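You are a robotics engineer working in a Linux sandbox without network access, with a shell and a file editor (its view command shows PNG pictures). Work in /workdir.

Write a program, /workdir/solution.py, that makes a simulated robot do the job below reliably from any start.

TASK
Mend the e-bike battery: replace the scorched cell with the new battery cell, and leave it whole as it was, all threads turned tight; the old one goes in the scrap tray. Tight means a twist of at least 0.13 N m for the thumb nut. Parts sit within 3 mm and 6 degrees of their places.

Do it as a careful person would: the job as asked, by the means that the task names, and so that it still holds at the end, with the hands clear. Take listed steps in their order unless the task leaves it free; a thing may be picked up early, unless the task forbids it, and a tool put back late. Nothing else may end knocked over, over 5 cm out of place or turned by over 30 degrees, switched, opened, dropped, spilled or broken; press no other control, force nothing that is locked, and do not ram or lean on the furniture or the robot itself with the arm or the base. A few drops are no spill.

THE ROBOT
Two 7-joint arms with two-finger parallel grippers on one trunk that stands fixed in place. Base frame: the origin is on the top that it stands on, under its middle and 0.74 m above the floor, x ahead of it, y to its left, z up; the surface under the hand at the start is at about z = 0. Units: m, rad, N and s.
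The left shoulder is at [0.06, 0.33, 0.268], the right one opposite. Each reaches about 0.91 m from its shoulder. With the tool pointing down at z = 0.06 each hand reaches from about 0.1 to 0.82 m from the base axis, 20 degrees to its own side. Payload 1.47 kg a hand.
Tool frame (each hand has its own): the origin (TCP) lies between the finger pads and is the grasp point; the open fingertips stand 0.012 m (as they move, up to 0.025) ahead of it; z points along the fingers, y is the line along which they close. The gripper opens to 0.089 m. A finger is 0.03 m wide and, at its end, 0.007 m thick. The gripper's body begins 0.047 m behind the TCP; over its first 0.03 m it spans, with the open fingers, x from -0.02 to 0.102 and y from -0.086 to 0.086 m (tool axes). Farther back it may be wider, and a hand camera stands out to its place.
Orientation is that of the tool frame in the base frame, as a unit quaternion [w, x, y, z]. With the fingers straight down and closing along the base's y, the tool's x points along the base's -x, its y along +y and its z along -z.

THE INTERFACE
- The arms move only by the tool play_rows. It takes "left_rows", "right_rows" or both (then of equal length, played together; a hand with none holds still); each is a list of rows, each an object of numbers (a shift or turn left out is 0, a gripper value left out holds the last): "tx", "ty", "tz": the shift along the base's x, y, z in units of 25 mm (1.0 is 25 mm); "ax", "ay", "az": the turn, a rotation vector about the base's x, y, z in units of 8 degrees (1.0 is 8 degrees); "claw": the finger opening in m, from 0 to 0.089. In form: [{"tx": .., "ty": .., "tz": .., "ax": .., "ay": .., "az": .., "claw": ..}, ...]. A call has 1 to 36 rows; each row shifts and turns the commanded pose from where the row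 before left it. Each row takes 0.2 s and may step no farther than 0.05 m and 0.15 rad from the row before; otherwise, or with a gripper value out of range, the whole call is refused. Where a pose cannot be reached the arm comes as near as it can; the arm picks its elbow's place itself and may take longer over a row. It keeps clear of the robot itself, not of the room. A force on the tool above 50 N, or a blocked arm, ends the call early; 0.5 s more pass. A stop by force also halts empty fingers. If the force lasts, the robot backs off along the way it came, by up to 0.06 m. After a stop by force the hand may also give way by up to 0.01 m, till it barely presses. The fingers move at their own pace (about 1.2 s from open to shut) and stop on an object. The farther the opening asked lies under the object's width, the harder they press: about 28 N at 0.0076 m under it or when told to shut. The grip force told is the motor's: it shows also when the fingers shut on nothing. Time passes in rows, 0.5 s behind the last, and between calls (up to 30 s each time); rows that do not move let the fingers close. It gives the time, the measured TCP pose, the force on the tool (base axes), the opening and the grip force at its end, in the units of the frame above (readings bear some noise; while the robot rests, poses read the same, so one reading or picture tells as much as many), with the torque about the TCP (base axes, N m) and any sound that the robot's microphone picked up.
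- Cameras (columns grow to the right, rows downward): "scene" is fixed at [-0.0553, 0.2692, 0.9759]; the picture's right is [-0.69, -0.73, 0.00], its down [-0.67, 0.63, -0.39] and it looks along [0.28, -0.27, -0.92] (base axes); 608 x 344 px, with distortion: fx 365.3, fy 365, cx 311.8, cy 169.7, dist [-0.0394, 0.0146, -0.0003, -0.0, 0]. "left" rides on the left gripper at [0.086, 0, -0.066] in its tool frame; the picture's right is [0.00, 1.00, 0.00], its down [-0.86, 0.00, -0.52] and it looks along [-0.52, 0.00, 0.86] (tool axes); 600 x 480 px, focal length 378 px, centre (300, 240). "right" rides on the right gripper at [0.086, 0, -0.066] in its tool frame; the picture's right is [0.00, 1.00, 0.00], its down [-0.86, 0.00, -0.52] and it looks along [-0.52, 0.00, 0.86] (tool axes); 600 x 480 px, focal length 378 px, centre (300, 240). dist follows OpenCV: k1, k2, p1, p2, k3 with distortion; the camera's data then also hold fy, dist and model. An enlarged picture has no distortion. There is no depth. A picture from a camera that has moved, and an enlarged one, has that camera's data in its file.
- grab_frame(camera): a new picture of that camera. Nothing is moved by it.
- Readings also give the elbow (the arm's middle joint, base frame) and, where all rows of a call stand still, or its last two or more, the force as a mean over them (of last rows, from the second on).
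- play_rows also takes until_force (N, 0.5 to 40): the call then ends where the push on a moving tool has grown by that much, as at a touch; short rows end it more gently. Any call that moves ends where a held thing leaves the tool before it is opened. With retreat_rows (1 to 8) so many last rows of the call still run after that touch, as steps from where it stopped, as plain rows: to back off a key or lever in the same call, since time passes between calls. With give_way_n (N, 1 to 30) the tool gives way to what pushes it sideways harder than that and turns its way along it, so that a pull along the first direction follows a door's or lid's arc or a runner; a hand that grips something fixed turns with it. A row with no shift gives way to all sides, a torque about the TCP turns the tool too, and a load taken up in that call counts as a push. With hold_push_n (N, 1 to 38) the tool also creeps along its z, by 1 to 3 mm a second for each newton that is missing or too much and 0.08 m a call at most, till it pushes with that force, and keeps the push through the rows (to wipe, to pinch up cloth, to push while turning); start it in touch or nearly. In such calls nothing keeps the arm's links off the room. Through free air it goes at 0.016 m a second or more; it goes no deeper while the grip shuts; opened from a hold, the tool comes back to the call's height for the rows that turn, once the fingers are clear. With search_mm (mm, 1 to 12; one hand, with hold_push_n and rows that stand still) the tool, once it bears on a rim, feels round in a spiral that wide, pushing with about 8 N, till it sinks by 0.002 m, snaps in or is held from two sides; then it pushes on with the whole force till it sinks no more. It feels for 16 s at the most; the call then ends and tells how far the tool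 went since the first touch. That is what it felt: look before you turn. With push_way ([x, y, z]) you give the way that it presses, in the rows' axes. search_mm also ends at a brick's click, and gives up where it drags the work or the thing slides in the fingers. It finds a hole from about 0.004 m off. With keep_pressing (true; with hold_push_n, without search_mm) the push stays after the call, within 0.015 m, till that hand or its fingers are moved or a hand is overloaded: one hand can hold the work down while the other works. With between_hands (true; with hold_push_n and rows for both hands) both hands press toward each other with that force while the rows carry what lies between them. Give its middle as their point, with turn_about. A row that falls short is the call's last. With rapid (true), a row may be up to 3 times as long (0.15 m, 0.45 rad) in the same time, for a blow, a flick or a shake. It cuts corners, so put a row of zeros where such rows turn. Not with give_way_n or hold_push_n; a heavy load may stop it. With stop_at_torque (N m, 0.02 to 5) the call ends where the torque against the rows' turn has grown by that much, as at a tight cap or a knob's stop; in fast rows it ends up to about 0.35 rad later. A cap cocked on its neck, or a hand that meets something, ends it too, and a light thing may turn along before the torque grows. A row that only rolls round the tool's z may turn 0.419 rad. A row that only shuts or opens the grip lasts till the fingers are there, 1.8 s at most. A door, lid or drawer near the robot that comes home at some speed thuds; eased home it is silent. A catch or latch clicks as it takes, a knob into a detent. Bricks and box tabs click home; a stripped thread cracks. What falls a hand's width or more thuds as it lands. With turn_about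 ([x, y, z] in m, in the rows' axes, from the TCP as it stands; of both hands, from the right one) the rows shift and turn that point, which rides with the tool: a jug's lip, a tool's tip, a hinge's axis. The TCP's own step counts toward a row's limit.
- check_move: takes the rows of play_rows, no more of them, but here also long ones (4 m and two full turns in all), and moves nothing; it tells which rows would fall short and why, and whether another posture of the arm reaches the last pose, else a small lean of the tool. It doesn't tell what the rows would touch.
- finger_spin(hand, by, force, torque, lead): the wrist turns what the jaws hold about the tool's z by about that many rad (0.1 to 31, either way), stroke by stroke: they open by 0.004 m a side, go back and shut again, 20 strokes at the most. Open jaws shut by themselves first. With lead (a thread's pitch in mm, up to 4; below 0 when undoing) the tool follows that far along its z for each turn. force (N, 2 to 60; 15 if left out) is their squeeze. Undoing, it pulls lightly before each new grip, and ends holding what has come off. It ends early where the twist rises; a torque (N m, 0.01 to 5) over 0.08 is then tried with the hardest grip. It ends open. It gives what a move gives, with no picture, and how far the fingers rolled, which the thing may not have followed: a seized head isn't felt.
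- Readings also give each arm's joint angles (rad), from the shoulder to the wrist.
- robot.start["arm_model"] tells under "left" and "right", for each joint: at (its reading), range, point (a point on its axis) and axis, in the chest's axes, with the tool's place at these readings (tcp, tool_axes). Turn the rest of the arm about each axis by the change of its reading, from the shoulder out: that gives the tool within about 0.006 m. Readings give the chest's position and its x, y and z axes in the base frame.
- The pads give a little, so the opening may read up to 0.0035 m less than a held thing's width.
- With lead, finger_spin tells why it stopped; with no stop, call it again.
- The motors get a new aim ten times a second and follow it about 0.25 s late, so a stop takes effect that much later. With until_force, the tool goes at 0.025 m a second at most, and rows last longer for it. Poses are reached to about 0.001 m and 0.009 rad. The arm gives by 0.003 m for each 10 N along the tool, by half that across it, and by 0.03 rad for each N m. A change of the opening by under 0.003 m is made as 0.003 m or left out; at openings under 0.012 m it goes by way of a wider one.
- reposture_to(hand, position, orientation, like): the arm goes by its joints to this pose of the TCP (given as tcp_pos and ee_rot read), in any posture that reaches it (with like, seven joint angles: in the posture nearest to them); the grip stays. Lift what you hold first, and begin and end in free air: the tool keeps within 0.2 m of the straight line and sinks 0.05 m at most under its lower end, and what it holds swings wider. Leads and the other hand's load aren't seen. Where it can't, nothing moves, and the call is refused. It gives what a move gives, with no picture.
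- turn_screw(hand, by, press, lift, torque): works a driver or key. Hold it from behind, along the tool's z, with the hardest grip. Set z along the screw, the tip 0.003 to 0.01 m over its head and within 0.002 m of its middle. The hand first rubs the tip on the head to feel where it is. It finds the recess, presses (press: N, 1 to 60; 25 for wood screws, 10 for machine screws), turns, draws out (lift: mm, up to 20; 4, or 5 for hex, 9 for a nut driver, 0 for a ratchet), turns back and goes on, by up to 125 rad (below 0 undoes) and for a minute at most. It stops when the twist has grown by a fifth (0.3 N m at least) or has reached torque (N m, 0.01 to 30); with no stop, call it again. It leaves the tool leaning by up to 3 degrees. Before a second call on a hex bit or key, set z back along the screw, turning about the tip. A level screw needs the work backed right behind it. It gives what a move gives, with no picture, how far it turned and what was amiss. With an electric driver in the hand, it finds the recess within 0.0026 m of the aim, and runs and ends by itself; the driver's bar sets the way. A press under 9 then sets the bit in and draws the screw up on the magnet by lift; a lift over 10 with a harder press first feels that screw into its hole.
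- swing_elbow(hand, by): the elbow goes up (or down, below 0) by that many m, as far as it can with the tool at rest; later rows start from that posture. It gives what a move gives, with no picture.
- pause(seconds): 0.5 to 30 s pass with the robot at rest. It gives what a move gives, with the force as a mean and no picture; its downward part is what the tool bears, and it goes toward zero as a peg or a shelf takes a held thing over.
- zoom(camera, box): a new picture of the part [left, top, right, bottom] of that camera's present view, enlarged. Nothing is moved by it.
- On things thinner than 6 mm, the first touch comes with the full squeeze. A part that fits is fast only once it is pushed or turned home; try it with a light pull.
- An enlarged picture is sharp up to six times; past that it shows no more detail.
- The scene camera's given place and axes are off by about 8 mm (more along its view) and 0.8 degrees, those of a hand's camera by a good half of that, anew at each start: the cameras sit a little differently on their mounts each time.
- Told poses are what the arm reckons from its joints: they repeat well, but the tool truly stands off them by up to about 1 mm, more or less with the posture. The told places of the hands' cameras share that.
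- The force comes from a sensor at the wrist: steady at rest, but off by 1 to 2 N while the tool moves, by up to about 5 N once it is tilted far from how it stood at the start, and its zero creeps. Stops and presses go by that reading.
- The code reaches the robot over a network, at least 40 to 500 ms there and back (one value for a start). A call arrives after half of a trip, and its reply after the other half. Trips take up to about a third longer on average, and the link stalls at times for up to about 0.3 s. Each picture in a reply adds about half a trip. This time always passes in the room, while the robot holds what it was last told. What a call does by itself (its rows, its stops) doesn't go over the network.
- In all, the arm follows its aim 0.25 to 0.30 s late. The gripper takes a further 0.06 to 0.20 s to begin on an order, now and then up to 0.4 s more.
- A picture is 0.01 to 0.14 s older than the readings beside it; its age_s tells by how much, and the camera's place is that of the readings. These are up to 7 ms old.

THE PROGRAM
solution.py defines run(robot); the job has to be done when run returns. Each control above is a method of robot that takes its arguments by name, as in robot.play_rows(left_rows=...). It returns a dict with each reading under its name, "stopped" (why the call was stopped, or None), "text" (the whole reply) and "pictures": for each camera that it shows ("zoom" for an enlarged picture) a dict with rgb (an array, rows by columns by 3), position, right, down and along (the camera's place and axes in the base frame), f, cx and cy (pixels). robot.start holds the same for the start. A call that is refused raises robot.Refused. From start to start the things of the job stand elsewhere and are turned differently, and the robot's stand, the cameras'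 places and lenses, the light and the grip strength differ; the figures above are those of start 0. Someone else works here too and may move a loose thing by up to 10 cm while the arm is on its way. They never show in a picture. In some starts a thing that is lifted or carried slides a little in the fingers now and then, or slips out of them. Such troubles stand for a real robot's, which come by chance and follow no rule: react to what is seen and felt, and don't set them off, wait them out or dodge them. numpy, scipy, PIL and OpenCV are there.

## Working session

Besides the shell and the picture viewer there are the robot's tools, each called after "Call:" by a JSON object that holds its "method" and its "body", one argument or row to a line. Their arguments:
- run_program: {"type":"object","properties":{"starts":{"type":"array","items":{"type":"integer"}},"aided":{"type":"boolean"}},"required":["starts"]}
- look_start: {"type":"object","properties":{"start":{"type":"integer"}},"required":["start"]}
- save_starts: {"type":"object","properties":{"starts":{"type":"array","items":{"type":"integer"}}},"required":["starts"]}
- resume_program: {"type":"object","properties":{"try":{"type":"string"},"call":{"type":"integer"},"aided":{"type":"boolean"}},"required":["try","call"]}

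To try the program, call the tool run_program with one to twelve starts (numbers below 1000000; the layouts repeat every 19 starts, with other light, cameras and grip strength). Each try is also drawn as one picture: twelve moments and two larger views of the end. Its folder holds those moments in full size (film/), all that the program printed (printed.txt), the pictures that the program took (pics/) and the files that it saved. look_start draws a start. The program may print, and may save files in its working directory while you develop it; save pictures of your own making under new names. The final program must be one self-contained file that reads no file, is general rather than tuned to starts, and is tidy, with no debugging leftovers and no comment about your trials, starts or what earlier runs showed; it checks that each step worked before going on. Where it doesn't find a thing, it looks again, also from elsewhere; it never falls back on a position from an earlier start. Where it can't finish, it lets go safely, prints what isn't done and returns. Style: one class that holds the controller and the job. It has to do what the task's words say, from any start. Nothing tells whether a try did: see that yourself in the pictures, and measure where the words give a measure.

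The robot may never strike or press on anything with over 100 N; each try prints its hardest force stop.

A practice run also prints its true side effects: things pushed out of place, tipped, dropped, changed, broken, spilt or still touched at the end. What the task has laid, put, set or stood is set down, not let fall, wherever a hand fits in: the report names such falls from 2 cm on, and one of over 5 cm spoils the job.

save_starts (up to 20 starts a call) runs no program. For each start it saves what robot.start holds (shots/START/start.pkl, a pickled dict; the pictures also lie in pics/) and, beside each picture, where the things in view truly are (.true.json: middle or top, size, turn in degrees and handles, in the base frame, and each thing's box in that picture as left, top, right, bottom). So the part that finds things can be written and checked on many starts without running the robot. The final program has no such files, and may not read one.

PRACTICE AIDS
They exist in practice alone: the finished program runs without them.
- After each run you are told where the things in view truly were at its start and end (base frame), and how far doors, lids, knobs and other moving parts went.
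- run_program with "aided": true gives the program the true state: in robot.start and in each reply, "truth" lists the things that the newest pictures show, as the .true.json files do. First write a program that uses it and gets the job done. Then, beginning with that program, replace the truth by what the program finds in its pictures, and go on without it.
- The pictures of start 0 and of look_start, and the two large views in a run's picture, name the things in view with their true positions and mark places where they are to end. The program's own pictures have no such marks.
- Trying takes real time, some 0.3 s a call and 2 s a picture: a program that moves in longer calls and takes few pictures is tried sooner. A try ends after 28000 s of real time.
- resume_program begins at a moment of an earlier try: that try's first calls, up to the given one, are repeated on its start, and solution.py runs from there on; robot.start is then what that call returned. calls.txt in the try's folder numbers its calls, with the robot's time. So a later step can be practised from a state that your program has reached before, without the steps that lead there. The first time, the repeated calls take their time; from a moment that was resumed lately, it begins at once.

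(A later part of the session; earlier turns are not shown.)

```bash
    def take_off(self, name):
        """Take the cover, a nut or the bar off the battery and set it down on the table."""
        if name not in self.places:
            self.places[name] = self.on_axis(*SEATS[name])
        if self.on_battery(self.places[name], 0.03):
            if 'nut' in name and apart(self.places[name], self.on_axis(*SEATS[name])) < 0.006:
                self.unscrew(name)
            else:
                self.must(self.pick(name), f'there is no way to the {name}')
            self.put_aside()

    def open_cover(self):
        self.take_off('cover')
        self.set_battery(self.seats['cover'])
        self.places.update({name: self.on_axis(*SEATS[name]) for name in ('bar', 'first nut', 'second nut')})

    def scrap_old_cell(self):
        first, second = self.seats['first nut'], self.seats['second nut']
        self.set_battery(pose((first + second) / 2, bearing(first - second)))
        if 'old cell' not in self.places:
            green, brown, red = self.inspect_row()
            site = np.argmax(brown - green)
            self.must(bool(green[site] < 0.4), 'no cell looks scorched')
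            self.places['old cell'] = self.on_axis(CELL_SITES[site], CELL_HEIGHT)
        self.must(self.approach(self.tray_views()), 'the tray cannot be looked at')
        self.find('tray')
        spare = apart(self.places['tray'], self.posts['right']) + 0.02 - 0.235
        tilt = 0 if spare > 0 else np.degrees(np.arcsin(max(spare / 0.27, -0.5))) - 3
        self.must(self.pick('old cell', (tilt,)), 'there is no way to the old cell')
        self.must(self.put(self.tray_places(), ('tray',)), 'there is no way to the tray')

    def tray_views(self):
        tray = self.places['tray']
        away = pose((*(tray[:2] - self.posts['right']), 0)) / apart(tray, self.posts['right'])
        for out, tilt, off in itertools.product((0, 0.06, 0.12), (0, -15), (0, 45, -45)):
            yield [pose((*(tray + out * away)[:2], 0.2), self.radial_yaw(tray) + off, tilt)]

    def tray_places(self):
        tray = self.places['tray']
        away = (tray[:2] - self.posts['right']) / apart(tray, self.posts['right'])
        for out, off in itertools.product((0, 0.012, 0.022), sorted(range(-90, 91, 30), key=abs)):
            yield pose((*(tray[:2] + out * away), TRAY_FLOOR + CELL['size'][2] / 2), self.radial_yaw(tray) + off)

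    def fit_new_cell(self):
        name, leans = 'new cell', (-15, 15, -30, 30, -45, 45)
        self.seats[name] = self.seats['old cell']
        if not self.pick(name):
            for hand, tilts, shallow in (('right', leans, 0), ('left', (0, *leans), 0), ('left', leans, 0.005),
                                         ('right', leans, 0.005)):
                self.work_with(hand)
                if self.pick(name, tilts, shallow):
                    break
            self.must(self.held, 'there is no way to the new cell')
            self.put_aside()
            self.work_with('right')
            self.must(self.pick(name), 'there is no way to the new cell')
        self.seat((self.over_seat(self.battery[3] + flip) for flip in (0, 180)), 0.003)
        self.let_go()
        green, _, red = self.inspect_row()
        self.must(bool(green.min() > 0.4), 'the row is not complete')

    def put_on(self, name):
        self.must(self.pick(name), f'there is no way to the {name}')
        if 'nut' in name:
            self.screw_on(name)
        else:
            self.seat([self.over_seat()], 0.003)
            self.let_go()

    def recover(self):
        """After a setback: set down what is held, or open the fingers and draw back."""
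        if self.held:
            self.put_aside()
        else:
            self.move(max(0.04, float(self.sensed('grip_width')) + 0.01) if self.sensed('grip_width') < 0.07 else 0.089)
            self.move(backed(self.aim, 0.06), slack=0.1)

    def run(self):
        steps = [('look the table over', self.survey), ('take the cover off', self.open_cover),
                 *((f'take the {name} off', lambda name=name: self.take_off(name))
                   for name in ('first nut', 'second nut', 'bar')),
                 ('put the scorched cell in the scrap tray', self.scrap_old_cell),
                 ('fit the new cell', self.fit_new_cell),
                 *((f'put the {name} back on', lambda name=name: self.put_on(name))
                   for name in ('bar', 'second nut', 'first nut', 'cover'))]
        for done, (title, step) in enumerate(steps):
            try:
                step()
            except RuntimeError as trouble:
                print(f'Stopped because {trouble}. Not done:', '; '.join(title for title, _ in steps[done:]))
                return
        self.stand_ready()
        print('The battery is mended.')


def run(robot):
    BatteryMender(robot).run()
E
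cat > z_dev.py <<'E'


# ======== development only ========
import pickle, sys, time, traceback
np.set_printoptions(precision=4, suppress=True, linewidth=220)


class Recorder:
    def __init__(self, robot, out):
        self._r, self._o, self.start, self.Refused = robot, out, robot.start, robot.Refused
        pickle.dump(robot.start, out); out.flush()

    def __getattr__(self, name):
        def f(**a):
            try:
                r = getattr(self._r, name)(**a)
            except self._r.Refused as e:
                pickle.dump((name, a, str(e)), self._o); self._o.flush(); raise
            pickle.dump((name, a, dict(r)), self._o); self._o.flush()
            return r
        return f


def short(v):
    if isinstance(v, np.ndarray): return np.array2string(v, precision=4, suppress_small=True, separator=' ', max_line_width=999).replace('  ', ' ')
    if isinstance(v, dict) and 'rgb' in v: return '<view %s>' % v.get('n')
    if isinstance(v, (list, tuple)): return '[' + ', '.join(short(x) for x in v[:6]) + (', ..]' if len(v) > 6 else ']')
    if isinstance(v, (float, np.floating)): return '%.4g' % v
    if callable(v) or hasattr(v, '__next__'): return '~'
    return str(v)[:200]


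class Dev(BatteryMender):
    depth, calls, pics, truth = 0, 0, 0, {}

    def __init__(self, robot, log='log.txt'):
        self.log = open(log, 'w'); self.t0 = time.time()
        super().__init__(robot)

    def say(self, *a):
        print('%4d %6.1f ' % (self.calls, self.reading['time_s']) + ' ' * self.depth + ' '.join(map(str, a)), file=self.log, flush=True)

    def call(self, control, **a):
        self.calls += 1
        r = super().call(control, **a)
        if control == 'check_move':
            if 'every row' not in r['text']: self.say('check:', r['text'][:230].replace('\n', ' '))
        elif control != 'grab_frame':
            h = self.hand; extra = [l for l in r['text'].split('\n') if l and not l.startswith(('left_', 'right_', 'chest', 'head', 'time_s', 'stops so', 'right joints', 'left joints'))]
            self.say(control[:4], len(a.get(h + '_rows', ())), {k: v for k, v in a.items() if k not in (h + '_rows', 'hand', 'orientation')} or '', 'aim', short(self.aim), 'at', r[h + '_tcp_pos'], 'w', r[h + '_grip_width'], 'g', r[h + '_grip_force'], 'F', r[h + '_force'], 'J', np.round(r[h + '_joint angles'], 1).tolist(), '!! ' + ' | '.join(extra)[:260] if extra else '')
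        elif r.get('truth'):
            for t in r['truth']:
                if 'centre' in t and self.truth.get(t['name']) != (t['centre'], t.get('yaw'), t.get('tilt')):
                    self.truth[t['name']] = (t['centre'], t.get('yaw'), t.get('tilt'))
                    if not self.held: self.say('TRUTH', t['name'], *self.truth[t['name']])
        return r

    def grab(self):
        v = super().grab(); v['n'] = self.calls; return v


def traced(name, brief=False):
    def f(self, *a, **k):
        if not brief: self.say('>', name, *map(short, a), *('%s=%s' % (x, short(y)) for x, y in k.items()))
        self.depth += 1; t = time.process_time()
        try:
            r = getattr(BatteryMender, name)(self, *a, **k)
        except RuntimeError as e:
            self.depth -= 1; self.say('<', name, 'RAISED', e); raise
        self.depth -= 1
        if brief or r is not None: self.say('<', name, *(map(short, a) if brief else ()), '=', short(r), '(%.1fs)' % (time.process_time() - t) if time.process_time() - t > 0.5 else '')
        return r
    setattr(Dev, name, f)


for _n in 'survey find pick put seat unscrew screw_on take_off put_on scrap_old_cell fit_new_cell work_with recover let_go approach inspect_row measure_bar'.split():
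    if hasattr(BatteryMender, _n): traced(_n)
for _n in 'fit spot touch_down comes_off'.split():
    traced(_n, True)


def run(robot):
    m = Dev(Recorder(robot, open('rec.pkl', 'wb')))
    try:
        m.run()
    except Exception:
        traceback.print_exc(file=m.log); print(traceback.format_exc()[-600:])
    m.say('END real %.0f s' % (time.time() - m.t0), 'lens', short(m.lens_error['right'])); m.log.flush()
E
cat > ../build.sh <<'E'
#!/bin/bash
cd /workdir/src
cat a_head.py b_motion.py c_vision.py d_plan.py e_handle.py f_job.py > ../final.py
if [ "$1" = final ]; then cp ../final.py ../solution.py; else cat ../final.py z_dev.py $2 > ../solution.py; fi
cat ../final.py z_dev.py > ../devsol.py
cd ..; python -c "import ast;ast.parse(open('solution.py').read())"; wc -l final.py
E
chmod +x ../build.sh; ../build.sh
cat > /workdir/tmp/v1.py <<'E'
import sys,time; sys.path.insert(0,'/workdir')
from showq import *
from devsol import *
class Fake:
    Refused=ValueError
    def __init__(s,start): s.start=start
ims=[]
for r in ('015_start119','015_start121','015_start115','015_start127'):
    P=loadq('runs/'+r); S=pickle.load(open('shots/0/start.pkl','rb'))
    m=BatteryMender(Fake(S)); T={t['name']:t for p in P[:14] for t in p['truth']}
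    def snap(p):
        m.reading=p['state']; return m.snapshot(p['hand'],p)
    shots=[snap(p) for p in P if p['tag'] in('start','survey')]
    for h in('left','right'): m.calibrate([s for s in shots if s['hand']==h])
    t=time.time(); views=[m.develop(s) for s in shots]; print(r,m.lens_error['right']*1000,'develop %.1f'%(time.time()-t))
    for name,tn in(('cover','battery cover'),('tray','scrap tray'),('new cell','battery cell')):
        t=time.time(); rest=next(m.rests(name,pose((0.3,0.05,0),-90)))[0]
        for c in m.candidates(name,views,rest,0.8): print('  ',name,c,m.fit(name,views,c))
        print('  truth',T[tn]['centre'],T[tn]['yaw'],'%.1fs'%(time.time()-t))
    ims.append(cv2.applyColorMap((m.heights/0.3*255).astype(np.uint8)[::-1,::-1],cv2.COLORMAP_JET))
    c=np.array(T['battery cover']['centre']); m.set_battery(pose(c,-90))
    for p in P:
        if p['tag'] in('cover','coverdown','bar'):
            v=m.develop(snap(p))
            if p['tag']=='cover': print('  hover',m.fit('cover',[v],pose(c+[.003,.003,0],-89)), m.spot('cover',[v],pose(c+[.03,.03,0],-80),0.14))
            if p['tag']=='coverdown': print('  down',m.spot('cover',[v],pose(c+[.22,-.5,0],-180),0.14),[(t['centre'],t['yaw']) for t in p['truth'] if t['name']=='battery cover'])
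            if p['tag']=='bar':
                a=-0.137 if v['tcp'][1]<c[1]+0.05 else 0.137
                print('  bar',m.fit('bar',[v],pose((c[0]+.002,c[1]+.002,.0823),-90)),'nut',m.fit('first nut',[v],pose((c[0]+.002,c[1]+a,.093))),m.spot('first nut',[v],pose((c[0],c[1]+a,.093)),0.14))
mont(ims,2,2.4)
E
cd /workdir; python tmp/v1.py
```

```text
978 final.py
015_start119 [-4.4871  0.319  -1.1066 -0.2474 -1.4812  1.5254] develop 1.3
   cover [  0.276   0.182   0.06  -88.      0.   ] (array([  0.2748,   0.1816,   0.06  , -90.1347,   0.    ]), np.float64(0.6373005319148937))
   cover [  0.512   0.234   0.06  -72.      0.   ] (array([  0.5045,   0.2306,   0.06  , -70.8819,   0.    ]), np.float64(0.23369756785336623))
   cover [  0.604   0.366   0.06  -72.      0.   ] (array([  0.602 ,   0.3652,   0.06  , -71.6446,   0.    ]), np.float64(0.1228287841191067))
   cover [  0.48    0.338   0.06  -76.      0.   ] (array([  0.47  ,   0.3334,   0.06  , -73.8093,   0.    ]), np.float64(0.14265685243603224))
   cover [  0.632   0.262   0.06  -76.      0.   ] (array([  0.6354,   0.2641,   0.06  , -71.934 ,   0.    ]), np.float64(0.1400757166035695))
  truth [0.275, 0.18, 0.06] -90.0 8.1s
   tray [  0.296  -0.142   0.013 -88.      0.   ] (array([  0.2945,  -0.1455,   0.013 , -89.6822,   0.    ]), np.float64(0.7921646746347941))
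   tray [   0.288   -0.178    0.013 -100.       0.   ] (array([  0.2946,  -0.166 ,   0.013 , -90.2516,   0.    ]), np.float64(0.361731843575419))
   tray [  0.288  -0.106   0.013 -80.      0.   ] (array([  0.2946,  -0.1139,   0.013 , -90.4209,   0.    ]), np.float64(0.3194070080862534))
   tray [   0.8      0.222    0.013 -148.       0.   ] (array([   0.8385,    0.2239,    0.013 , -179.7771,    0.    ]), np.float64(0.038817005545286505))
  truth [0.294, -0.145, 0.013] -90.0 2.3s
   new cell [   0.364    0.054    0.035 -180.       0.   ] (array([   0.3646,    0.0539,    0.035 , -180.    ,    0.    ]), np.float64(0.9207708779443254))
   new cell [   0.912    0.334    0.035 -180.       0.   ] (array([   1.2764,    0.3465,    0.035 , -180.    ,    0.    ]), np.float64(0.0))
   new cell [   0.316   -0.162    0.035 -180.       0.   ] (array([   0.3282,   -0.1622,    0.035 , -180.    ,    0.    ]), np.float64(0.16434108527131783))
   new cell [   0.32    -0.118    0.035 -180.       0.   ] (array([   0.3283,   -0.1213,    0.035 , -180.    ,    0.    ]), np.float64(0.17992177314211213))
   new cell [   0.288   -0.118    0.035 -180.       0.   ] (array([   0.2986,   -0.1231,    0.035 , -180.    ,    0.    ]), np.float64(0.02710413694721826))
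  truth [0.366, 0.053, 0.035] 165.0 1.7s
  hover (array([  0.2745,   0.1827,   0.06  , -89.9214,   0.    ]), np.float64(0.9767441860465116)) [  0.2745   0.1827   0.06   -89.9214   0.    ]
  hover (array([  0.2754,   0.1777,   0.06  , -89.8851,   0.    ]), np.float64(0.8072289156626506)) [  0.2754   0.1777   0.06   -89.8851   0.    ]
  hover (array([  0.275 ,   0.1841,   0.06  , -89.8673,   0.    ]), np.float64(0.9781818181818182)) [  0.2749   0.2211   0.06   -89.9075   0.    ]
  down [   0.555    -0.3208    0.046  -179.8521    0.    ] [([0.496, -0.321, 0.046], -180.0)]
  down [   0.492    -0.3215    0.046  -179.8057    0.    ] [([0.496, -0.321, 0.046], -180.0)]
  bar (array([  0.2746,   0.1803,   0.0823, -89.9323,   0.    ]), np.float64(0.8941798941798942)) nut (array([0.2749, 0.0436, 0.093 , 0.    , 0.    ]), np.float64(0.6111111111111112)) [0.2749 0.0436 0.093  0.     0.    ]
  bar (array([  0.2746,   0.1807,   0.0823, -90.0786,   0.    ]), np.float64(0.9112903225806451)) nut (array([0.2804, 0.0426, 0.093 , 0.    , 0.    ]), np.float64(0.5925925925925926)) [0.2804 0.0426 0.093  0.     0.    ]
  bar (array([  0.2746,   0.1804,   0.0823, -89.8584,   0.    ]), np.float64(0.8659420289855072)) nut (array([0.2758, 0.0442, 0.093 , 0.    , 0.    ]), np.float64(0.42592592592592593)) [0.2766 0.0117 0.006  0.     0.    ]
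  bar (array([  0.2748,   0.1803,   0.0823, -89.9074,   0.    ]), np.float64(0.9722814498933902)) nut (array([0.2749, 0.0451, 0.093 , 0.    , 0.    ]), np.float64(0.5740740740740741)) [0.2749 0.0451 0.093  0.     0.    ]
  bar (array([  0.2747,   0.1814,   0.0823, -89.7596,   0.    ]), np.float64(0.9479905437352246)) nut (array([0.2741, 0.318 , 0.093 , 0.    , 0.    ]), np.float64(0.6481481481481481)) [0.2741 0.318  0.093  0.     0.    ]
  bar (array([  0.275 ,   0.1808,   0.0823, -89.7916,   0.    ]), np.float64(0.8727272727272727)) nut (array([0.2746, 0.3172, 0.093 , 0.    , 0.    ]), np.float64(0.5925925925925926)) None
015_start121 [ 0.808  -6.0812 -2.1045  1.3184  0.5893  1.0498] develop 1.3
   cover [  0.176   0.134   0.06  -92.      0.   ] (array([  0.1756,   0.1315,   0.06  , -90.1134,   0.    ]), np.float64(0.7232524964336662))
   cover [  0.48   0.21   0.06 -76.     0.  ] (array([  0.4766,   0.2118,   0.06  , -73.8083,   0.    ]), np.float64(0.07973664959765911))
   cover [  0.448   0.314   0.06  -72.      0.   ] (array([  0.4436,   0.3128,   0.06  , -72.1051,   0.    ]), np.float64(0.06254367575122292))
   cover [  0.376   0.178   0.06  -72.      0.   ] (array([  0.3757,   0.1803,   0.06  , -75.8192,   0.    ]), np.float64(0.08828775267538644))
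   cover [  0.34    0.318   0.06  -76.      0.   ] (array([  0.342 ,   0.3156,   0.06  , -72.6794,   0.    ]), np.float64(0.11304889442541265))
  truth [0.175, 0.13, 0.06] -90.0 8.4s
   tray [   0.144   -0.15     0.013 -112.       0.   ] (array([   0.1404,   -0.1505,    0.013 , -112.05  ,    0.    ]), np.float64(0.7890410958904109))
   tray [   0.124   -0.182    0.013 -124.       0.   ] (array([   0.1311,   -0.1732,    0.013 , -112.3933,    0.    ]), np.float64(0.3845350052246604))
   tray [   0.152   -0.114    0.013 -112.       0.   ] (array([   0.1485,   -0.1308,    0.013 , -112.2636,    0.    ]), np.float64(0.33748960931005817))
   tray [   0.108   -0.142    0.013 -108.       0.   ] (array([   0.1299,   -0.1463,    0.013 , -111.1969,    0.    ]), np.float64(0.2907986111111111))
  truth [0.142, -0.151, 0.013] -112.0 2.4s
   new cell [   0.064    0.162    0.035 -180.       0.   ] (array([   0.0654,    0.1608,    0.035 , -180.    ,    0.    ]), np.float64(0.7411944869831547))
   new cell [   0.488    0.25     0.035 -180.       0.   ] (array([   0.4857,    0.257 ,    0.035 , -180.    ,    0.    ]), np.float64(0.047058823529411764))
   new cell [   0.136   -0.166    0.035 -180.       0.   ] (array([   0.1498,   -0.162 ,    0.035 , -180.    ,    0.    ]), np.float64(0.05741626794258373))
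   new cell [   0.168   -0.17     0.035 -180.       0.   ] (array([   0.1681,   -0.1689,    0.035 , -180.    ,    0.    ]), np.float64(0.21521739130434783))
   new cell [   0.156   -0.118    0.035 -180.       0.   ] (array([   0.1634,   -0.11  ,    0.035 , -180.    ,    0.    ]), np.float64(0.1536144578313253))
  truth [0.066, 0.16, 0.035] 60.0 2.2s
  hover (array([  0.1752,   0.1324,   0.06  , -90.2218,   0.    ]), np.float64(0.905829596412556)) [  0.1753   0.1504   0.06   -90.2437   0.    ]
  hover (array([  0.1749,   0.1314,   0.06  , -90.0837,   0.    ]), np.float64(0.9354838709677419)) [  0.1751   0.2252   0.06   -90.1242   0.    ]
  hover (array([  0.1748,   0.1325,   0.06  , -90.1586,   0.    ]), np.float64(0.9372384937238494)) [  0.1748   0.1328   0.06   -90.1586   0.    ]
  down [   0.511    -0.3713    0.046  -180.3921    0.    ] [([0.438, -0.371, 0.046], 180.0)]
  down [   0.4388   -0.3707    0.046  -180.4138    0.    ] [([0.438, -0.371, 0.046], 180.0)]
  bar (array([  0.175 ,   0.13  ,   0.0823, -90.0692,   0.    ]), np.float64(0.8905472636815921)) nut (array([ 0.1747, -0.0081,  0.093 ,  0.    ,  0.    ]), np.float64(0.6481481481481481)) [ 0.1747 -0.0081  0.093   0.      0.    ]
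  bar (array([  0.1751,   0.1307,   0.0823, -90.1645,   0.    ]), np.float64(0.9018867924528302)) nut (array([ 0.181 , -0.0079,  0.093 ,  0.    ,  0.    ]), np.float64(0.5555555555555556)) [ 0.181  -0.0079  0.093   0.      0.    ]
  bar (array([  0.1748,   0.13  ,   0.0823, -89.9692,   0.    ]), np.float64(0.8825757575757576)) nut (array([ 0.1757, -0.0063,  0.093 ,  0.    ,  0.    ]), np.float64(0.2962962962962963)) [ 0.1763 -0.0389  0.006   0.      0.    ]
  bar (array([  0.1749,   0.1299,   0.0823, -90.0472,   0.    ]), np.float64(0.9791231732776617)) nut (array([ 0.1748, -0.0066,  0.093 ,  0.    ,  0.    ]), np.float64(0.5555555555555556)) None
  bar (array([  0.175 ,   0.1298,   0.0823, -90.0416,   0.    ]), np.float64(0.9651376146788991)) nut (array([0.175 , 0.2668, 0.093 , 0.    , 0.    ]), np.float64(0.9814814814814815)) [0.175  0.2668 0.093  0.     0.    ]
  bar (array([  0.1748,   0.1296,   0.0823, -90.0265,   0.    ]), np.float64(0.9429280397022333)) nut (array([0.1748, 0.2667, 0.093 , 0.    , 0.    ]), np.float64(0.8888888888888888)) [0.1748 0.2667 0.093  0.     0.    ]
015_start115 [-0.1989 -3.3512 -1.6541  0.6622 -0.2061 -0.5512] develop 1.5
   cover [  0.276   0.03    0.06  -92.      0.   ] (array([  0.2783,   0.0311,   0.06  , -90.1035,   0.    ]), np.float64(0.5544492843808339))
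   cover [   0.54     0.082    0.06  -100.       0.   ] (array([  0.535 ,   0.0809,   0.06  , -99.4511,   0.    ]), np.float64(0.12127659574468085))
   cover [  0.524  -0.026   0.06  -96.      0.   ] (array([  0.5253,  -0.0293,   0.06  , -95.1283,   0.    ]), np.float64(0.08464701850582591))
   cover [   0.64   -0.03    0.06 -100.      0.  ] (array([  0.6387,  -0.0234,   0.06  , -98.0347,   0.    ]), np.float64(0.08950086058519793))
   cover [  0.652   0.078   0.06  -96.      0.   ] (array([  0.6532,   0.0696,   0.06  , -99.7285,   0.    ]), np.float64(0.07066974595842956))
  truth [0.275, 0.03, 0.06] -90.0 8.3s
   tray [   0.148   -0.178    0.013 -100.       0.   ] (array([  0.1506,  -0.1783,   0.013 , -97.427 ,   0.    ]), np.float64(0.7133105802047781))
   tray [   0.156   -0.142    0.013 -108.       0.   ] (array([  0.1539,  -0.1527,   0.013 , -97.4571,   0.    ]), np.float64(0.29235237173281703))
   tray [   0.14    -0.214    0.013 -100.       0.   ] (array([  0.1486,  -0.1931,   0.013 , -97.4332,   0.    ]), np.float64(0.3627684964200477))
   tray [  0.184  -0.17    0.013 -72.      0.   ] (array([  0.1507,  -0.1785,   0.013 , -97.1886,   0.    ]), np.float64(0.6997716894977168))
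  truth [0.148, -0.179, 0.013] -97.0 2.2s
   new cell [   0.416    0.31     0.035 -180.       0.   ] (array([   0.4149,    0.3119,    0.035 , -180.    ,    0.    ]), np.float64(0.7942196531791907))
   new cell [   0.88    -0.046    0.035 -180.       0.   ] (array([   0.8623,   -0.0445,    0.035 , -180.    ,    0.    ]), np.float64(0.08561643835616438))
   new cell [   0.976    0.062    0.035 -180.       0.   ] (array([   0.9885,    0.0799,    0.035 , -180.    ,    0.    ]), np.float64(0.005714285714285714))
   new cell [   0.152   -0.19     0.035 -180.       0.   ] (array([   0.1628,   -0.1853,    0.035 , -180.    ,    0.    ]), np.float64(0.04909560723514212))
   new cell [   0.184   -0.19     0.035 -180.       0.   ] (array([   0.1831,   -0.1868,    0.035 , -180.    ,    0.    ]), np.float64(0.2555831265508685))
  truth [0.413, 0.312, 0.035] 170.0 1.8s
  hover (array([  0.2751,   0.0338,   0.06  , -89.9796,   0.    ]), np.float64(0.9817351598173516)) [  0.275    0.0904   0.06   -89.9736   0.    ]
  hover (array([  0.2753,   0.0288,   0.06  , -90.0975,   0.    ]), np.float64(0.8924205378973105)) [  0.2753   0.031    0.06   -90.0081   0.    ]
  hover (array([  0.2753,   0.035 ,   0.06  , -89.9859,   0.    ]), np.float64(0.985663082437276)) [  0.2753   0.0847   0.06   -90.001    0.    ]
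  down [   0.5638   -0.4703    0.046  -179.673     0.    ] [([0.495, -0.471, 0.046], -180.0)]
  down [   0.4909   -0.471     0.046  -179.674     0.    ] [([0.495, -0.471, 0.046], -180.0)]
  bar (array([  0.2749,   0.0314,   0.0823, -90.0162,   0.    ]), np.float64(0.8974358974358975)) nut (array([ 0.2749, -0.1057,  0.093 ,  0.    ,  0.    ]), np.float64(0.6111111111111112)) [ 0.2749 -0.1057  0.093   0.      0.    ]
  bar (array([  0.2741,   0.0311,   0.0823, -90.1915,   0.    ]), np.float64(0.9056603773584906)) nut (array([ 0.2739, -0.1062,  0.093 ,  0.    ,  0.    ]), np.float64(0.5555555555555556)) [ 0.2801 -0.1075  0.093   0.      0.    ]
  bar (array([  0.2761,   0.0303,   0.0823, -90.0872,   0.    ]), np.float64(0.9029850746268657)) nut (array([ 0.275 , -0.1072,  0.093 ,  0.    ,  0.    ]), np.float64(0.6111111111111112)) [ 0.2704 -0.108   0.093   0.      0.    ]
  bar (array([  0.275 ,   0.0308,   0.0823, -89.9062,   0.    ]), np.float64(0.9726315789473684)) nut (array([ 0.2751, -0.1044,  0.093 ,  0.    ,  0.    ]), np.float64(0.5370370370370371)) [ 0.2823 -0.2631  0.006   0.      0.    ]
  bar (array([  0.2753,   0.0319,   0.0823, -89.908 ,   0.    ]), np.float64(0.9537712895377128)) nut (array([0.2748, 0.1673, 0.093 , 0.    , 0.    ]), np.float64(0.6111111111111112)) [0.2748 0.1673 0.093  0.     0.    ]
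  bar (array([  0.2753,   0.0315,   0.0823, -89.8518,   0.    ]), np.float64(0.8725868725868726)) nut (array([0.275 , 0.1638, 0.093 , 0.    , 0.    ]), np.float64(0.5555555555555556)) None
015_start127 [ 0.4825 -3.1432 -9.449  -0.5238  0.9438  3.587 ] develop 1.1
   cover [  0.224   0.178   0.06  -92.      0.   ] (array([  0.2257,   0.1796,   0.06  , -90.9015,   0.    ]), np.float64(0.6109951287404315))
   cover [  0.436   0.186   0.06  -80.      0.   ] (array([  0.4333,   0.1878,   0.06  , -78.0539,   0.    ]), np.float64(0.09369144284821987))
   cover [  0.424   0.298   0.06  -84.      0.   ] (array([  0.4246,   0.2977,   0.06  , -83.4883,   0.    ]), np.float64(0.0768755788823711))
   cover [  0.544   0.306   0.06  -84.      0.   ] (array([  0.5438,   0.3017,   0.06  , -82.5133,   0.    ]), np.float64(0.09941782355575458))
   cover [  0.556   0.194   0.06  -84.      0.   ] (array([  0.5492,   0.1963,   0.06  , -86.6965,   0.    ]), np.float64(0.09809602649006623))
  truth [0.225, 0.18, 0.06] -90.0 8.0s
   tray [   0.208   -0.078    0.013 -108.       0.   ] (array([   0.2061,   -0.0781,    0.013 , -111.2442,    0.    ]), np.float64(0.5920502092050209))
   tray [   0.216   -0.042    0.013 -112.       0.   ] (array([   0.2153,   -0.0548,    0.013 , -111.1358,    0.    ]), np.float64(0.28737113402061853))
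   tray [   0.2     -0.114    0.013 -108.       0.   ] (array([   0.1981,   -0.0991,    0.013 , -111.6393,    0.    ]), np.float64(0.32778581765557163))
  truth [0.209, -0.077, 0.013] -110.0 2.1s
   new cell [   0.052    0.434    0.035 -180.       0.   ] (array([   0.0535,    0.4331,    0.035 , -180.    ,    0.    ]), np.float64(0.8772321428571429))
   new cell [   0.568    0.238    0.035 -180.       0.   ] (array([   0.5656,    0.2456,    0.035 , -180.    ,    0.    ]), np.float64(0.05521472392638037))
   new cell [   0.556    0.342    0.035 -180.       0.   ] (array([   0.5579,    0.3575,    0.035 , -180.    ,    0.    ]), np.float64(0.04107142857142857))
   new cell [   0.768    0.474    0.035 -180.       0.   ] (array([   0.7582,    0.4592,    0.035 , -180.    ,    0.    ]), np.float64(0.09292035398230089))
   new cell [   0.476   -0.57     0.035 -180.       0.   ] (array([   0.476,   -0.57 ,    0.035, -180.   ,    0.   ]), np.float64(0.0))
  truth [0.054, 0.436, 0.035] -118.0 1.8s
  hover (array([  0.2255,   0.1805,   0.06  , -90.307 ,   0.    ]), np.float64(0.9778761061946902)) [  0.2256   0.2027   0.06   -90.3008   0.    ]
  hover (array([  0.225 ,   0.1784,   0.06  , -90.298 ,   0.    ]), np.float64(0.9626168224299065)) [  0.225    0.1784   0.06   -90.2975   0.    ]
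  hover (array([  0.2255,   0.1806,   0.06  , -90.2878,   0.    ]), np.float64(0.9680365296803652)) [  0.2256   0.2092   0.06   -90.3253   0.    ]
```

View /workdir/tmp/a.png

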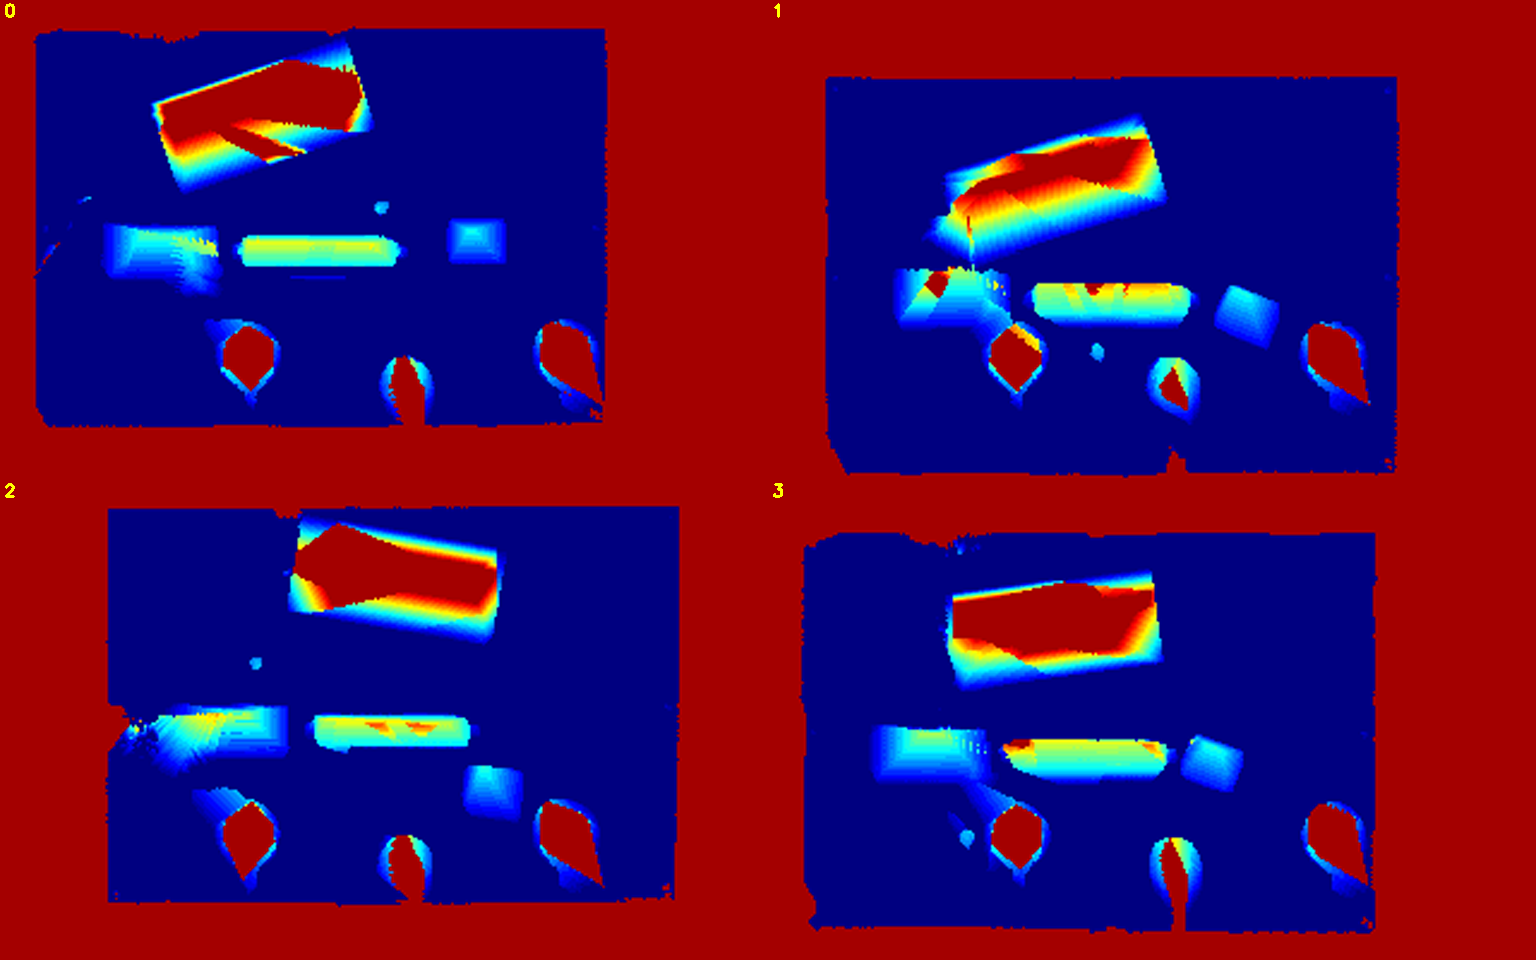

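```bash
cd /workdir && cat build.sh && wc -l src/*.py && cat src/a_head.py src/b_motion.py
```

```text
#!/bin/bash
cd /workdir/src
cat a_head.py b_motion.py c_vision.py d_plan.py e_handle.py f_job.py > ../final.py
if [ "$1" = final ]; then cp ../final.py ../solution.py; else cat ../final.py z_dev.py $2 > ../solution.py; fi
cat ../final.py z_dev.py > ../devsol.py
cd ..; python -c "import ast;ast.parse(open('solution.py').read())"; wc -l final.py
  119 src/a_head.py
  144 src/b_motion.py
  200 src/c_vision.py
  200 src/d_plan.py
  216 src/e_handle.py
   99 src/f_job.py
   88 src/z_dev.py
 1066 total
"""Mend the e-bike battery: swap its scorched cell for the new one and close it up again.

A pose is an array [x, y, z, yaw, tilt] in metres and degrees. For a thing it gives its middle; tilt 0
is upright. For a hand it gives the TCP; tilt 0 is fingers down, with the camera looking toward yaw,
and a tilt above 0 swings the fingers to the camera's side.
"""
import itertools

import cv2
import numpy as np
from scipy import ndimage
from scipy.optimize import least_squares
from scipy.spatial.transform import Rotation

# The things: size, colour, grip point over the middle, TCP behind the grip point, finger opening.
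CELL = dict(size=(0.021, 0.021, 0.07), rise=0.023, behind=0.012, opening=0.042, round=True)
NUT = dict(size=(0.02, 0.02, 0.012), colour='brass', rise=0.0, behind=0.0215, opening=0.04, round=True)
THINGS = {
    'cover': dict(size=(0.316, 0.056, 0.092), colour='grey', rise=0.024, behind=0.0, opening=0.089, round=False),
    'bar': dict(size=(0.293, 0.024, 0.0085), colour='orange', rise=0.0, behind=0.0232, opening=0.045, round=False),
    'first nut': NUT, 'second nut': NUT,
    'new cell': dict(CELL, colour='green'), 'old cell': dict(CELL, colour='brown'),
    'tray': dict(size=(0.11, 0.085, 0.026), colour='red', round=False),
    'base': dict(size=(0.35, 0.056, 0.024), round=False),
    'row': dict(size=(0.285, 0.022, 0.098), round=False),
}
# The battery: where its parts sit (along its axis, height of their middle) and its small measures.
SEATS = {'cover': (0.0, 0.06), 'bar': (0.0, 0.0823), 'first nut': (0.137, 0.093), 'second nut': (-0.137, 0.093),
         'base': (0.0, 0.012), 'row': (0.0, 0.049)}
CELL_SITES, CELL_HEIGHT, RED_END = (np.arange(10) - 4.5) * 0.024, 0.043, 0.017
PLATES, PLATE_SIZE = (np.arange(5) - 2) * 0.048, (0.036, 0.0105, 0.0)
THREAD_PITCH, THREAD_LENGTH, TRAY_FLOOR = 0.0008, 0.0045, 0.004
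# The hand camera in the tool frame, and the points of an open finger that bound it in the picture.
LENS_PLACE = {'left': (0.0864, 0.0, -0.0669), 'right': (0.0864, 0.0, -0.0663)}
LENS_AXES = np.array([[0.0, -0.85605, -0.5169], [1.0, 0.0, 0.0], [0.0, -0.5169, 0.85605]])
PAD_EDGE, FINGER_END = np.array([-0.0189, 0.0444, 0.007]), np.array([0.0146, 0.051, 0.012])
# The map of the table, the height above which the hands move freely, and where they look from.
MAP_CORNER, MAP_STEP, MAP_SHAPE = np.array([-0.2, -0.75]), 0.005, (200, 320)
CLUTTER_TOP, SAFE_HEIGHT = 0.29, 0.36
LOOKOUTS = {
    'left': ((0.38, 0.33, 0), (0.27, 0.1, 0), (0.42, 0.2, 25), (0.41, 0.35, 50), (0.27, 0.45, 10)),
    'right': ((0.38, -0.3, 0), (0.41, -0.36, 50), (0.42, -0.15, 45), (0.4, 0.05, 25), (0.3, 0.17, 25),
              (0.22, 0.02, 0), (0.27, -0.12, 0)),
}
MORE_LOOKOUTS = {
    'left': ((0.15, 0.06, 0), (0.35, 0.05, 50), (0.3, 0.44, 50), (0.33, 0.22, 0), (0.42, 0.42, 0)),
    'right': ((0.1, -0.07, 45), (0.17, 0.08, 45), (0.32, 0.08, 50), (0.42, -0.2, 0), (0.4, -0.42, 15)),
}


def pose(place, yaw=0.0, tilt=0.0):
    return np.array([*place[:3], yaw, tilt], float)


def shifted(start, by=(0, 0, 0), yaw=0.0):
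    return start + pose(by, yaw)


def raised(start, by):
    return shifted(start, (0, 0, by))


def axes(of):
    """A thing's axes, as columns."""
    yaw, tilt = np.radians(of[3:5])
    return cv2.Rodrigues(np.array([0, 0, yaw]))[0] @ cv2.Rodrigues(np.array([0, tilt, 0]))[0]


def tool_axes(of):
    return axes(of) * [-1, 1, -1]


def backed(tool, by):
    """A tool pose drawn back along its fingers."""
    return shifted(tool, -by * tool_axes(tool)[:, 2])


def placed(points, at):
    return points @ axes(at).T + at[:3]


def wrap(degrees, span=360):
    return (degrees + span / 2) % span - span / 2


def bearing(vector):
    return np.degrees(np.arctan2(vector[1], vector[0]))


def apart(one, other):
    return np.linalg.norm(one[:2] - other[:2])


def ramp(value, zero, one):
    return np.clip((value - zero) / (one - zero), 0, 1)


def box(spans, spacing=1.0):
    """Points that fill a box given by its three (from, to) spans; by default only its corners."""
    ticks = [np.linspace(low, high, int(np.ceil(abs(high - low) / spacing)) + 1) for low, high in spans]
    return np.array(list(itertools.product(*ticks)))


def block(size, spacing=1.0):
    return box([(-side / 2, side / 2) for side in size], spacing)


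def hand_boxes(width):
    """The boxes in the tool frame that hold the fingers at this opening, and those of the rest of the hand."""
    tip, half = 0.025 - 0.013 * (max(width - 0.02, 0) / 0.069) ** 2, width / 2
    links = ((0.009, tip - 0.02, tip), (0.016, tip - 0.045, tip - 0.02), (0.028, tip - 0.065, tip - 0.045),
             (0.047, -0.1, tip - 0.065))
    fingers = [((-0.017, 0.017), (side * half, side * (half + thick)), (back, front))
               for side in (-1, 1) for thick, back, front in links]
    body = [((-0.028, 0.028), (-0.054, 0.054), (-0.13, -0.047)), ((0.028, 0.105), (-0.02, 0.02), (-0.1, -0.047)),
            ((-0.057, -0.028), (-0.02, 0.02), (-0.13, -0.085)), ((-0.045, 0.045), (-0.045, 0.045), (-0.25, -0.13))]
    return fingers, body


class BatteryMender:
    """Controller and job. One hand works at a time; a step that goes wrong raises RuntimeError."""

    def __init__(self, robot):
        self.robot = robot
        self.reading = robot.start
        self.posts = {hand: np.array(robot.start['arm_model'][hand]['point'][0][:2]) for hand in LENS_PLACE}
        self.hand = self.aim = self.aim_axes = self.held = None
        self.lens_error = {hand: np.zeros(6) for hand in LENS_PLACE}
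        self.table_tone = {}
        self.grid = MAP_CORNER + MAP_STEP * np.moveaxis(np.indices(MAP_SHAPE), 0, -1)
        self.heights = np.full(MAP_SHAPE, CLUTTER_TOP, np.float32)
        self.places, self.seats = {}, {}
        self.battery = None

    # ---- Moving the working hand ----

    def call(self, control, **arguments):
        try:
            reply = getattr(self.robot, control)(**arguments)
        except self.robot.Refused as refusal:
            raise RuntimeError(f'{control} was refused: {refusal}') from None
        if 'left_tcp_pos' in reply:
            self.reading = reply
        return reply

    def sensed(self, what):
        return np.array(self.reading[f'{self.hand}_{what}'])

    def radial_yaw(self, tool):
        """The yaw at which the wrist stands in the middle of its range."""
        return bearing(backed(tool, 0.27)[:2] - self.posts[self.hand]) - 180

    def unwound(self, tool):
        middle = self.radial_yaw(tool)
        return pose(tool, middle + wrap(tool[3] - middle), tool[4])

    def as_pose(self, place, matrix):
        yaw = bearing(matrix[:, 1]) - 90
        fingers = matrix[:, 2] @ tool_axes(pose(place, yaw))
        tool = pose(place, yaw, np.degrees(np.arctan2(fingers[0], fingers[2])))
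        if self.aim is None:
            return self.unwound(tool)
        return pose(place, self.aim[3] + wrap(yaw - self.aim[3]), tool[4])

    def follow(self, view=None):
        """Take the measured pose, from the readings or more finely from a view, as the commanded one."""
        if view:
            place, matrix = view['tcp'], view['tool']
        else:
            place, matrix = self.sensed('tcp_pos'), Rotation.from_quat(np.roll(self.sensed('ee_rot'), -1)).as_matrix()
        self.aim, self.aim_axes = self.as_pose(place, matrix), matrix

    @staticmethod
    def between(start, goal, step, turn):
        span = goal - start
        count = int(max(1, np.ceil(np.linalg.norm(span[:3]) / step), np.ceil(np.linalg.norm(span[3:]) / turn)))
        return [start + span * (k + 1) / count for k in range(count)]

    def rows(self, path, step, turn):
        """Rows through the poses of a path; a plain number in it is a finger opening, None a short rest."""
        rows, here, here_axes = [], self.aim, self.aim_axes
        for goal in path:
            if not isinstance(goal, np.ndarray):
                rows.append({} if goal is None else {'claw': goal})
                continue
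            for there in self.between(here, goal, step, turn):
                there_axes = tool_axes(there)
                spin = np.degrees(Rotation.from_matrix(there_axes @ here_axes.T).as_rotvec())
                values = np.r_[(there - here)[:3] / 0.025, spin / 8].round(5).tolist()
                rows.append(dict(zip(('tx', 'ty', 'tz', 'ax', 'ay', 'az'), values)))
                here, here_axes = there, there_axes
        return rows

    def move(self, *path, step=0.04, turn=7.0, slack=0.005, **guard):
        """Follow a path and check the outcome. Tells whether it ran to its end, which a guard may prevent."""
        rows = self.rows(path, step, turn)
        for goal in path:
            if isinstance(goal, np.ndarray):
                self.aim, self.aim_axes = goal, tool_axes(goal)
        for first in range(0, len(rows), 36):
            stopped = self.call('play_rows', **{self.hand + '_rows': rows[first:first + 36]}, **guard)['stopped']
            if stopped:
                break
        short = np.linalg.norm(self.sensed('tcp_pos') - self.aim[:3]) > slack
        if stopped or short:
            self.follow()
        self.check_load()
        if stopped and not guard:
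            raise RuntimeError(f'the {self.hand} hand was stopped on its way')
        if short and not stopped:
            raise RuntimeError(f'the {self.hand} arm fell short')
        return not stopped

    def touch_down(self, goal, force=3.0):
        """Sink toward a pose till the hand feels a touch. Tells how far above the pose it came to rest."""
        self.move(raised(goal, -0.005), step=0.003, until_force=force)
        return self.aim[2] - goal[2]

    def check_load(self):
        if self.held and self.sensed('grip_width') < THINGS[self.held['name']]['size'][1] - 0.006:
            name, self.places[self.held['name']] = self.held['name'], self.load_pose()
            self.held = None
            raise RuntimeError(f'the {name} slipped out of the fingers')

    def load_pose(self):
        return pose(self.aim[:3] + tool_axes(self.aim) @ self.held['offset'], self.aim[3],
                    self.aim[4] - self.held['tilt'])

    def tool_for(self, place):
        """The tool pose that brings the held thing to a place."""
        tool = pose(place, place[3], place[4] + self.held['tilt'])
        return shifted(tool, -tool_axes(tool) @ self.held['offset'])

    def reposture(self, heading, reach, height, joints):
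        """Go by the joints to a pose straight out from the shoulder; heading is in degrees."""
        place = self.posts[self.hand] + reach * np.array([np.cos(np.radians(heading)), np.sin(np.radians(heading))])
        goal = pose((*place, height), heading - 180)
        self.call('reposture_to', hand=self.hand, position=goal[:3].tolist(), like=joints,
                  orientation=np.roll(Rotation.from_matrix(tool_axes(goal)).as_quat(), 1).tolist())
        self.aim = None
        self.follow()

    def stand_ready(self):
        """Lift the hand clear and bring the arm into its plain posture, elbow up."""
        ready = pose((*(self.posts[self.hand] + [0.32, 0]), SAFE_HEIGHT), -180)
        if self.aim[2] < CLUTTER_TOP:
            self.approach([[ready]])
        if self.aim[2] < SAFE_HEIGHT - 0.01:
            self.move(raised(self.aim, SAFE_HEIGHT - self.aim[2]), slack=0.1)
        self.reposture(0, 0.32, SAFE_HEIGHT + 0.02, [0, -0.5, 0, 2.1, 0, 1.5, 0])

    def work_with(self, hand):
        """Change hands. The left arm rests high, with the bulge of its shoulder turned away from the battery."""
        if hand == self.hand:
            return
        if self.hand:
            self.stand_ready()
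        if self.hand == 'left':
            self.reposture(20, 0.37, 0.56, [1.75, -0.1, -2.1, 0.9, 0, 2.25, 0])
        self.hand, self.aim = hand, None
        self.follow()
        self.stand_ready()
```

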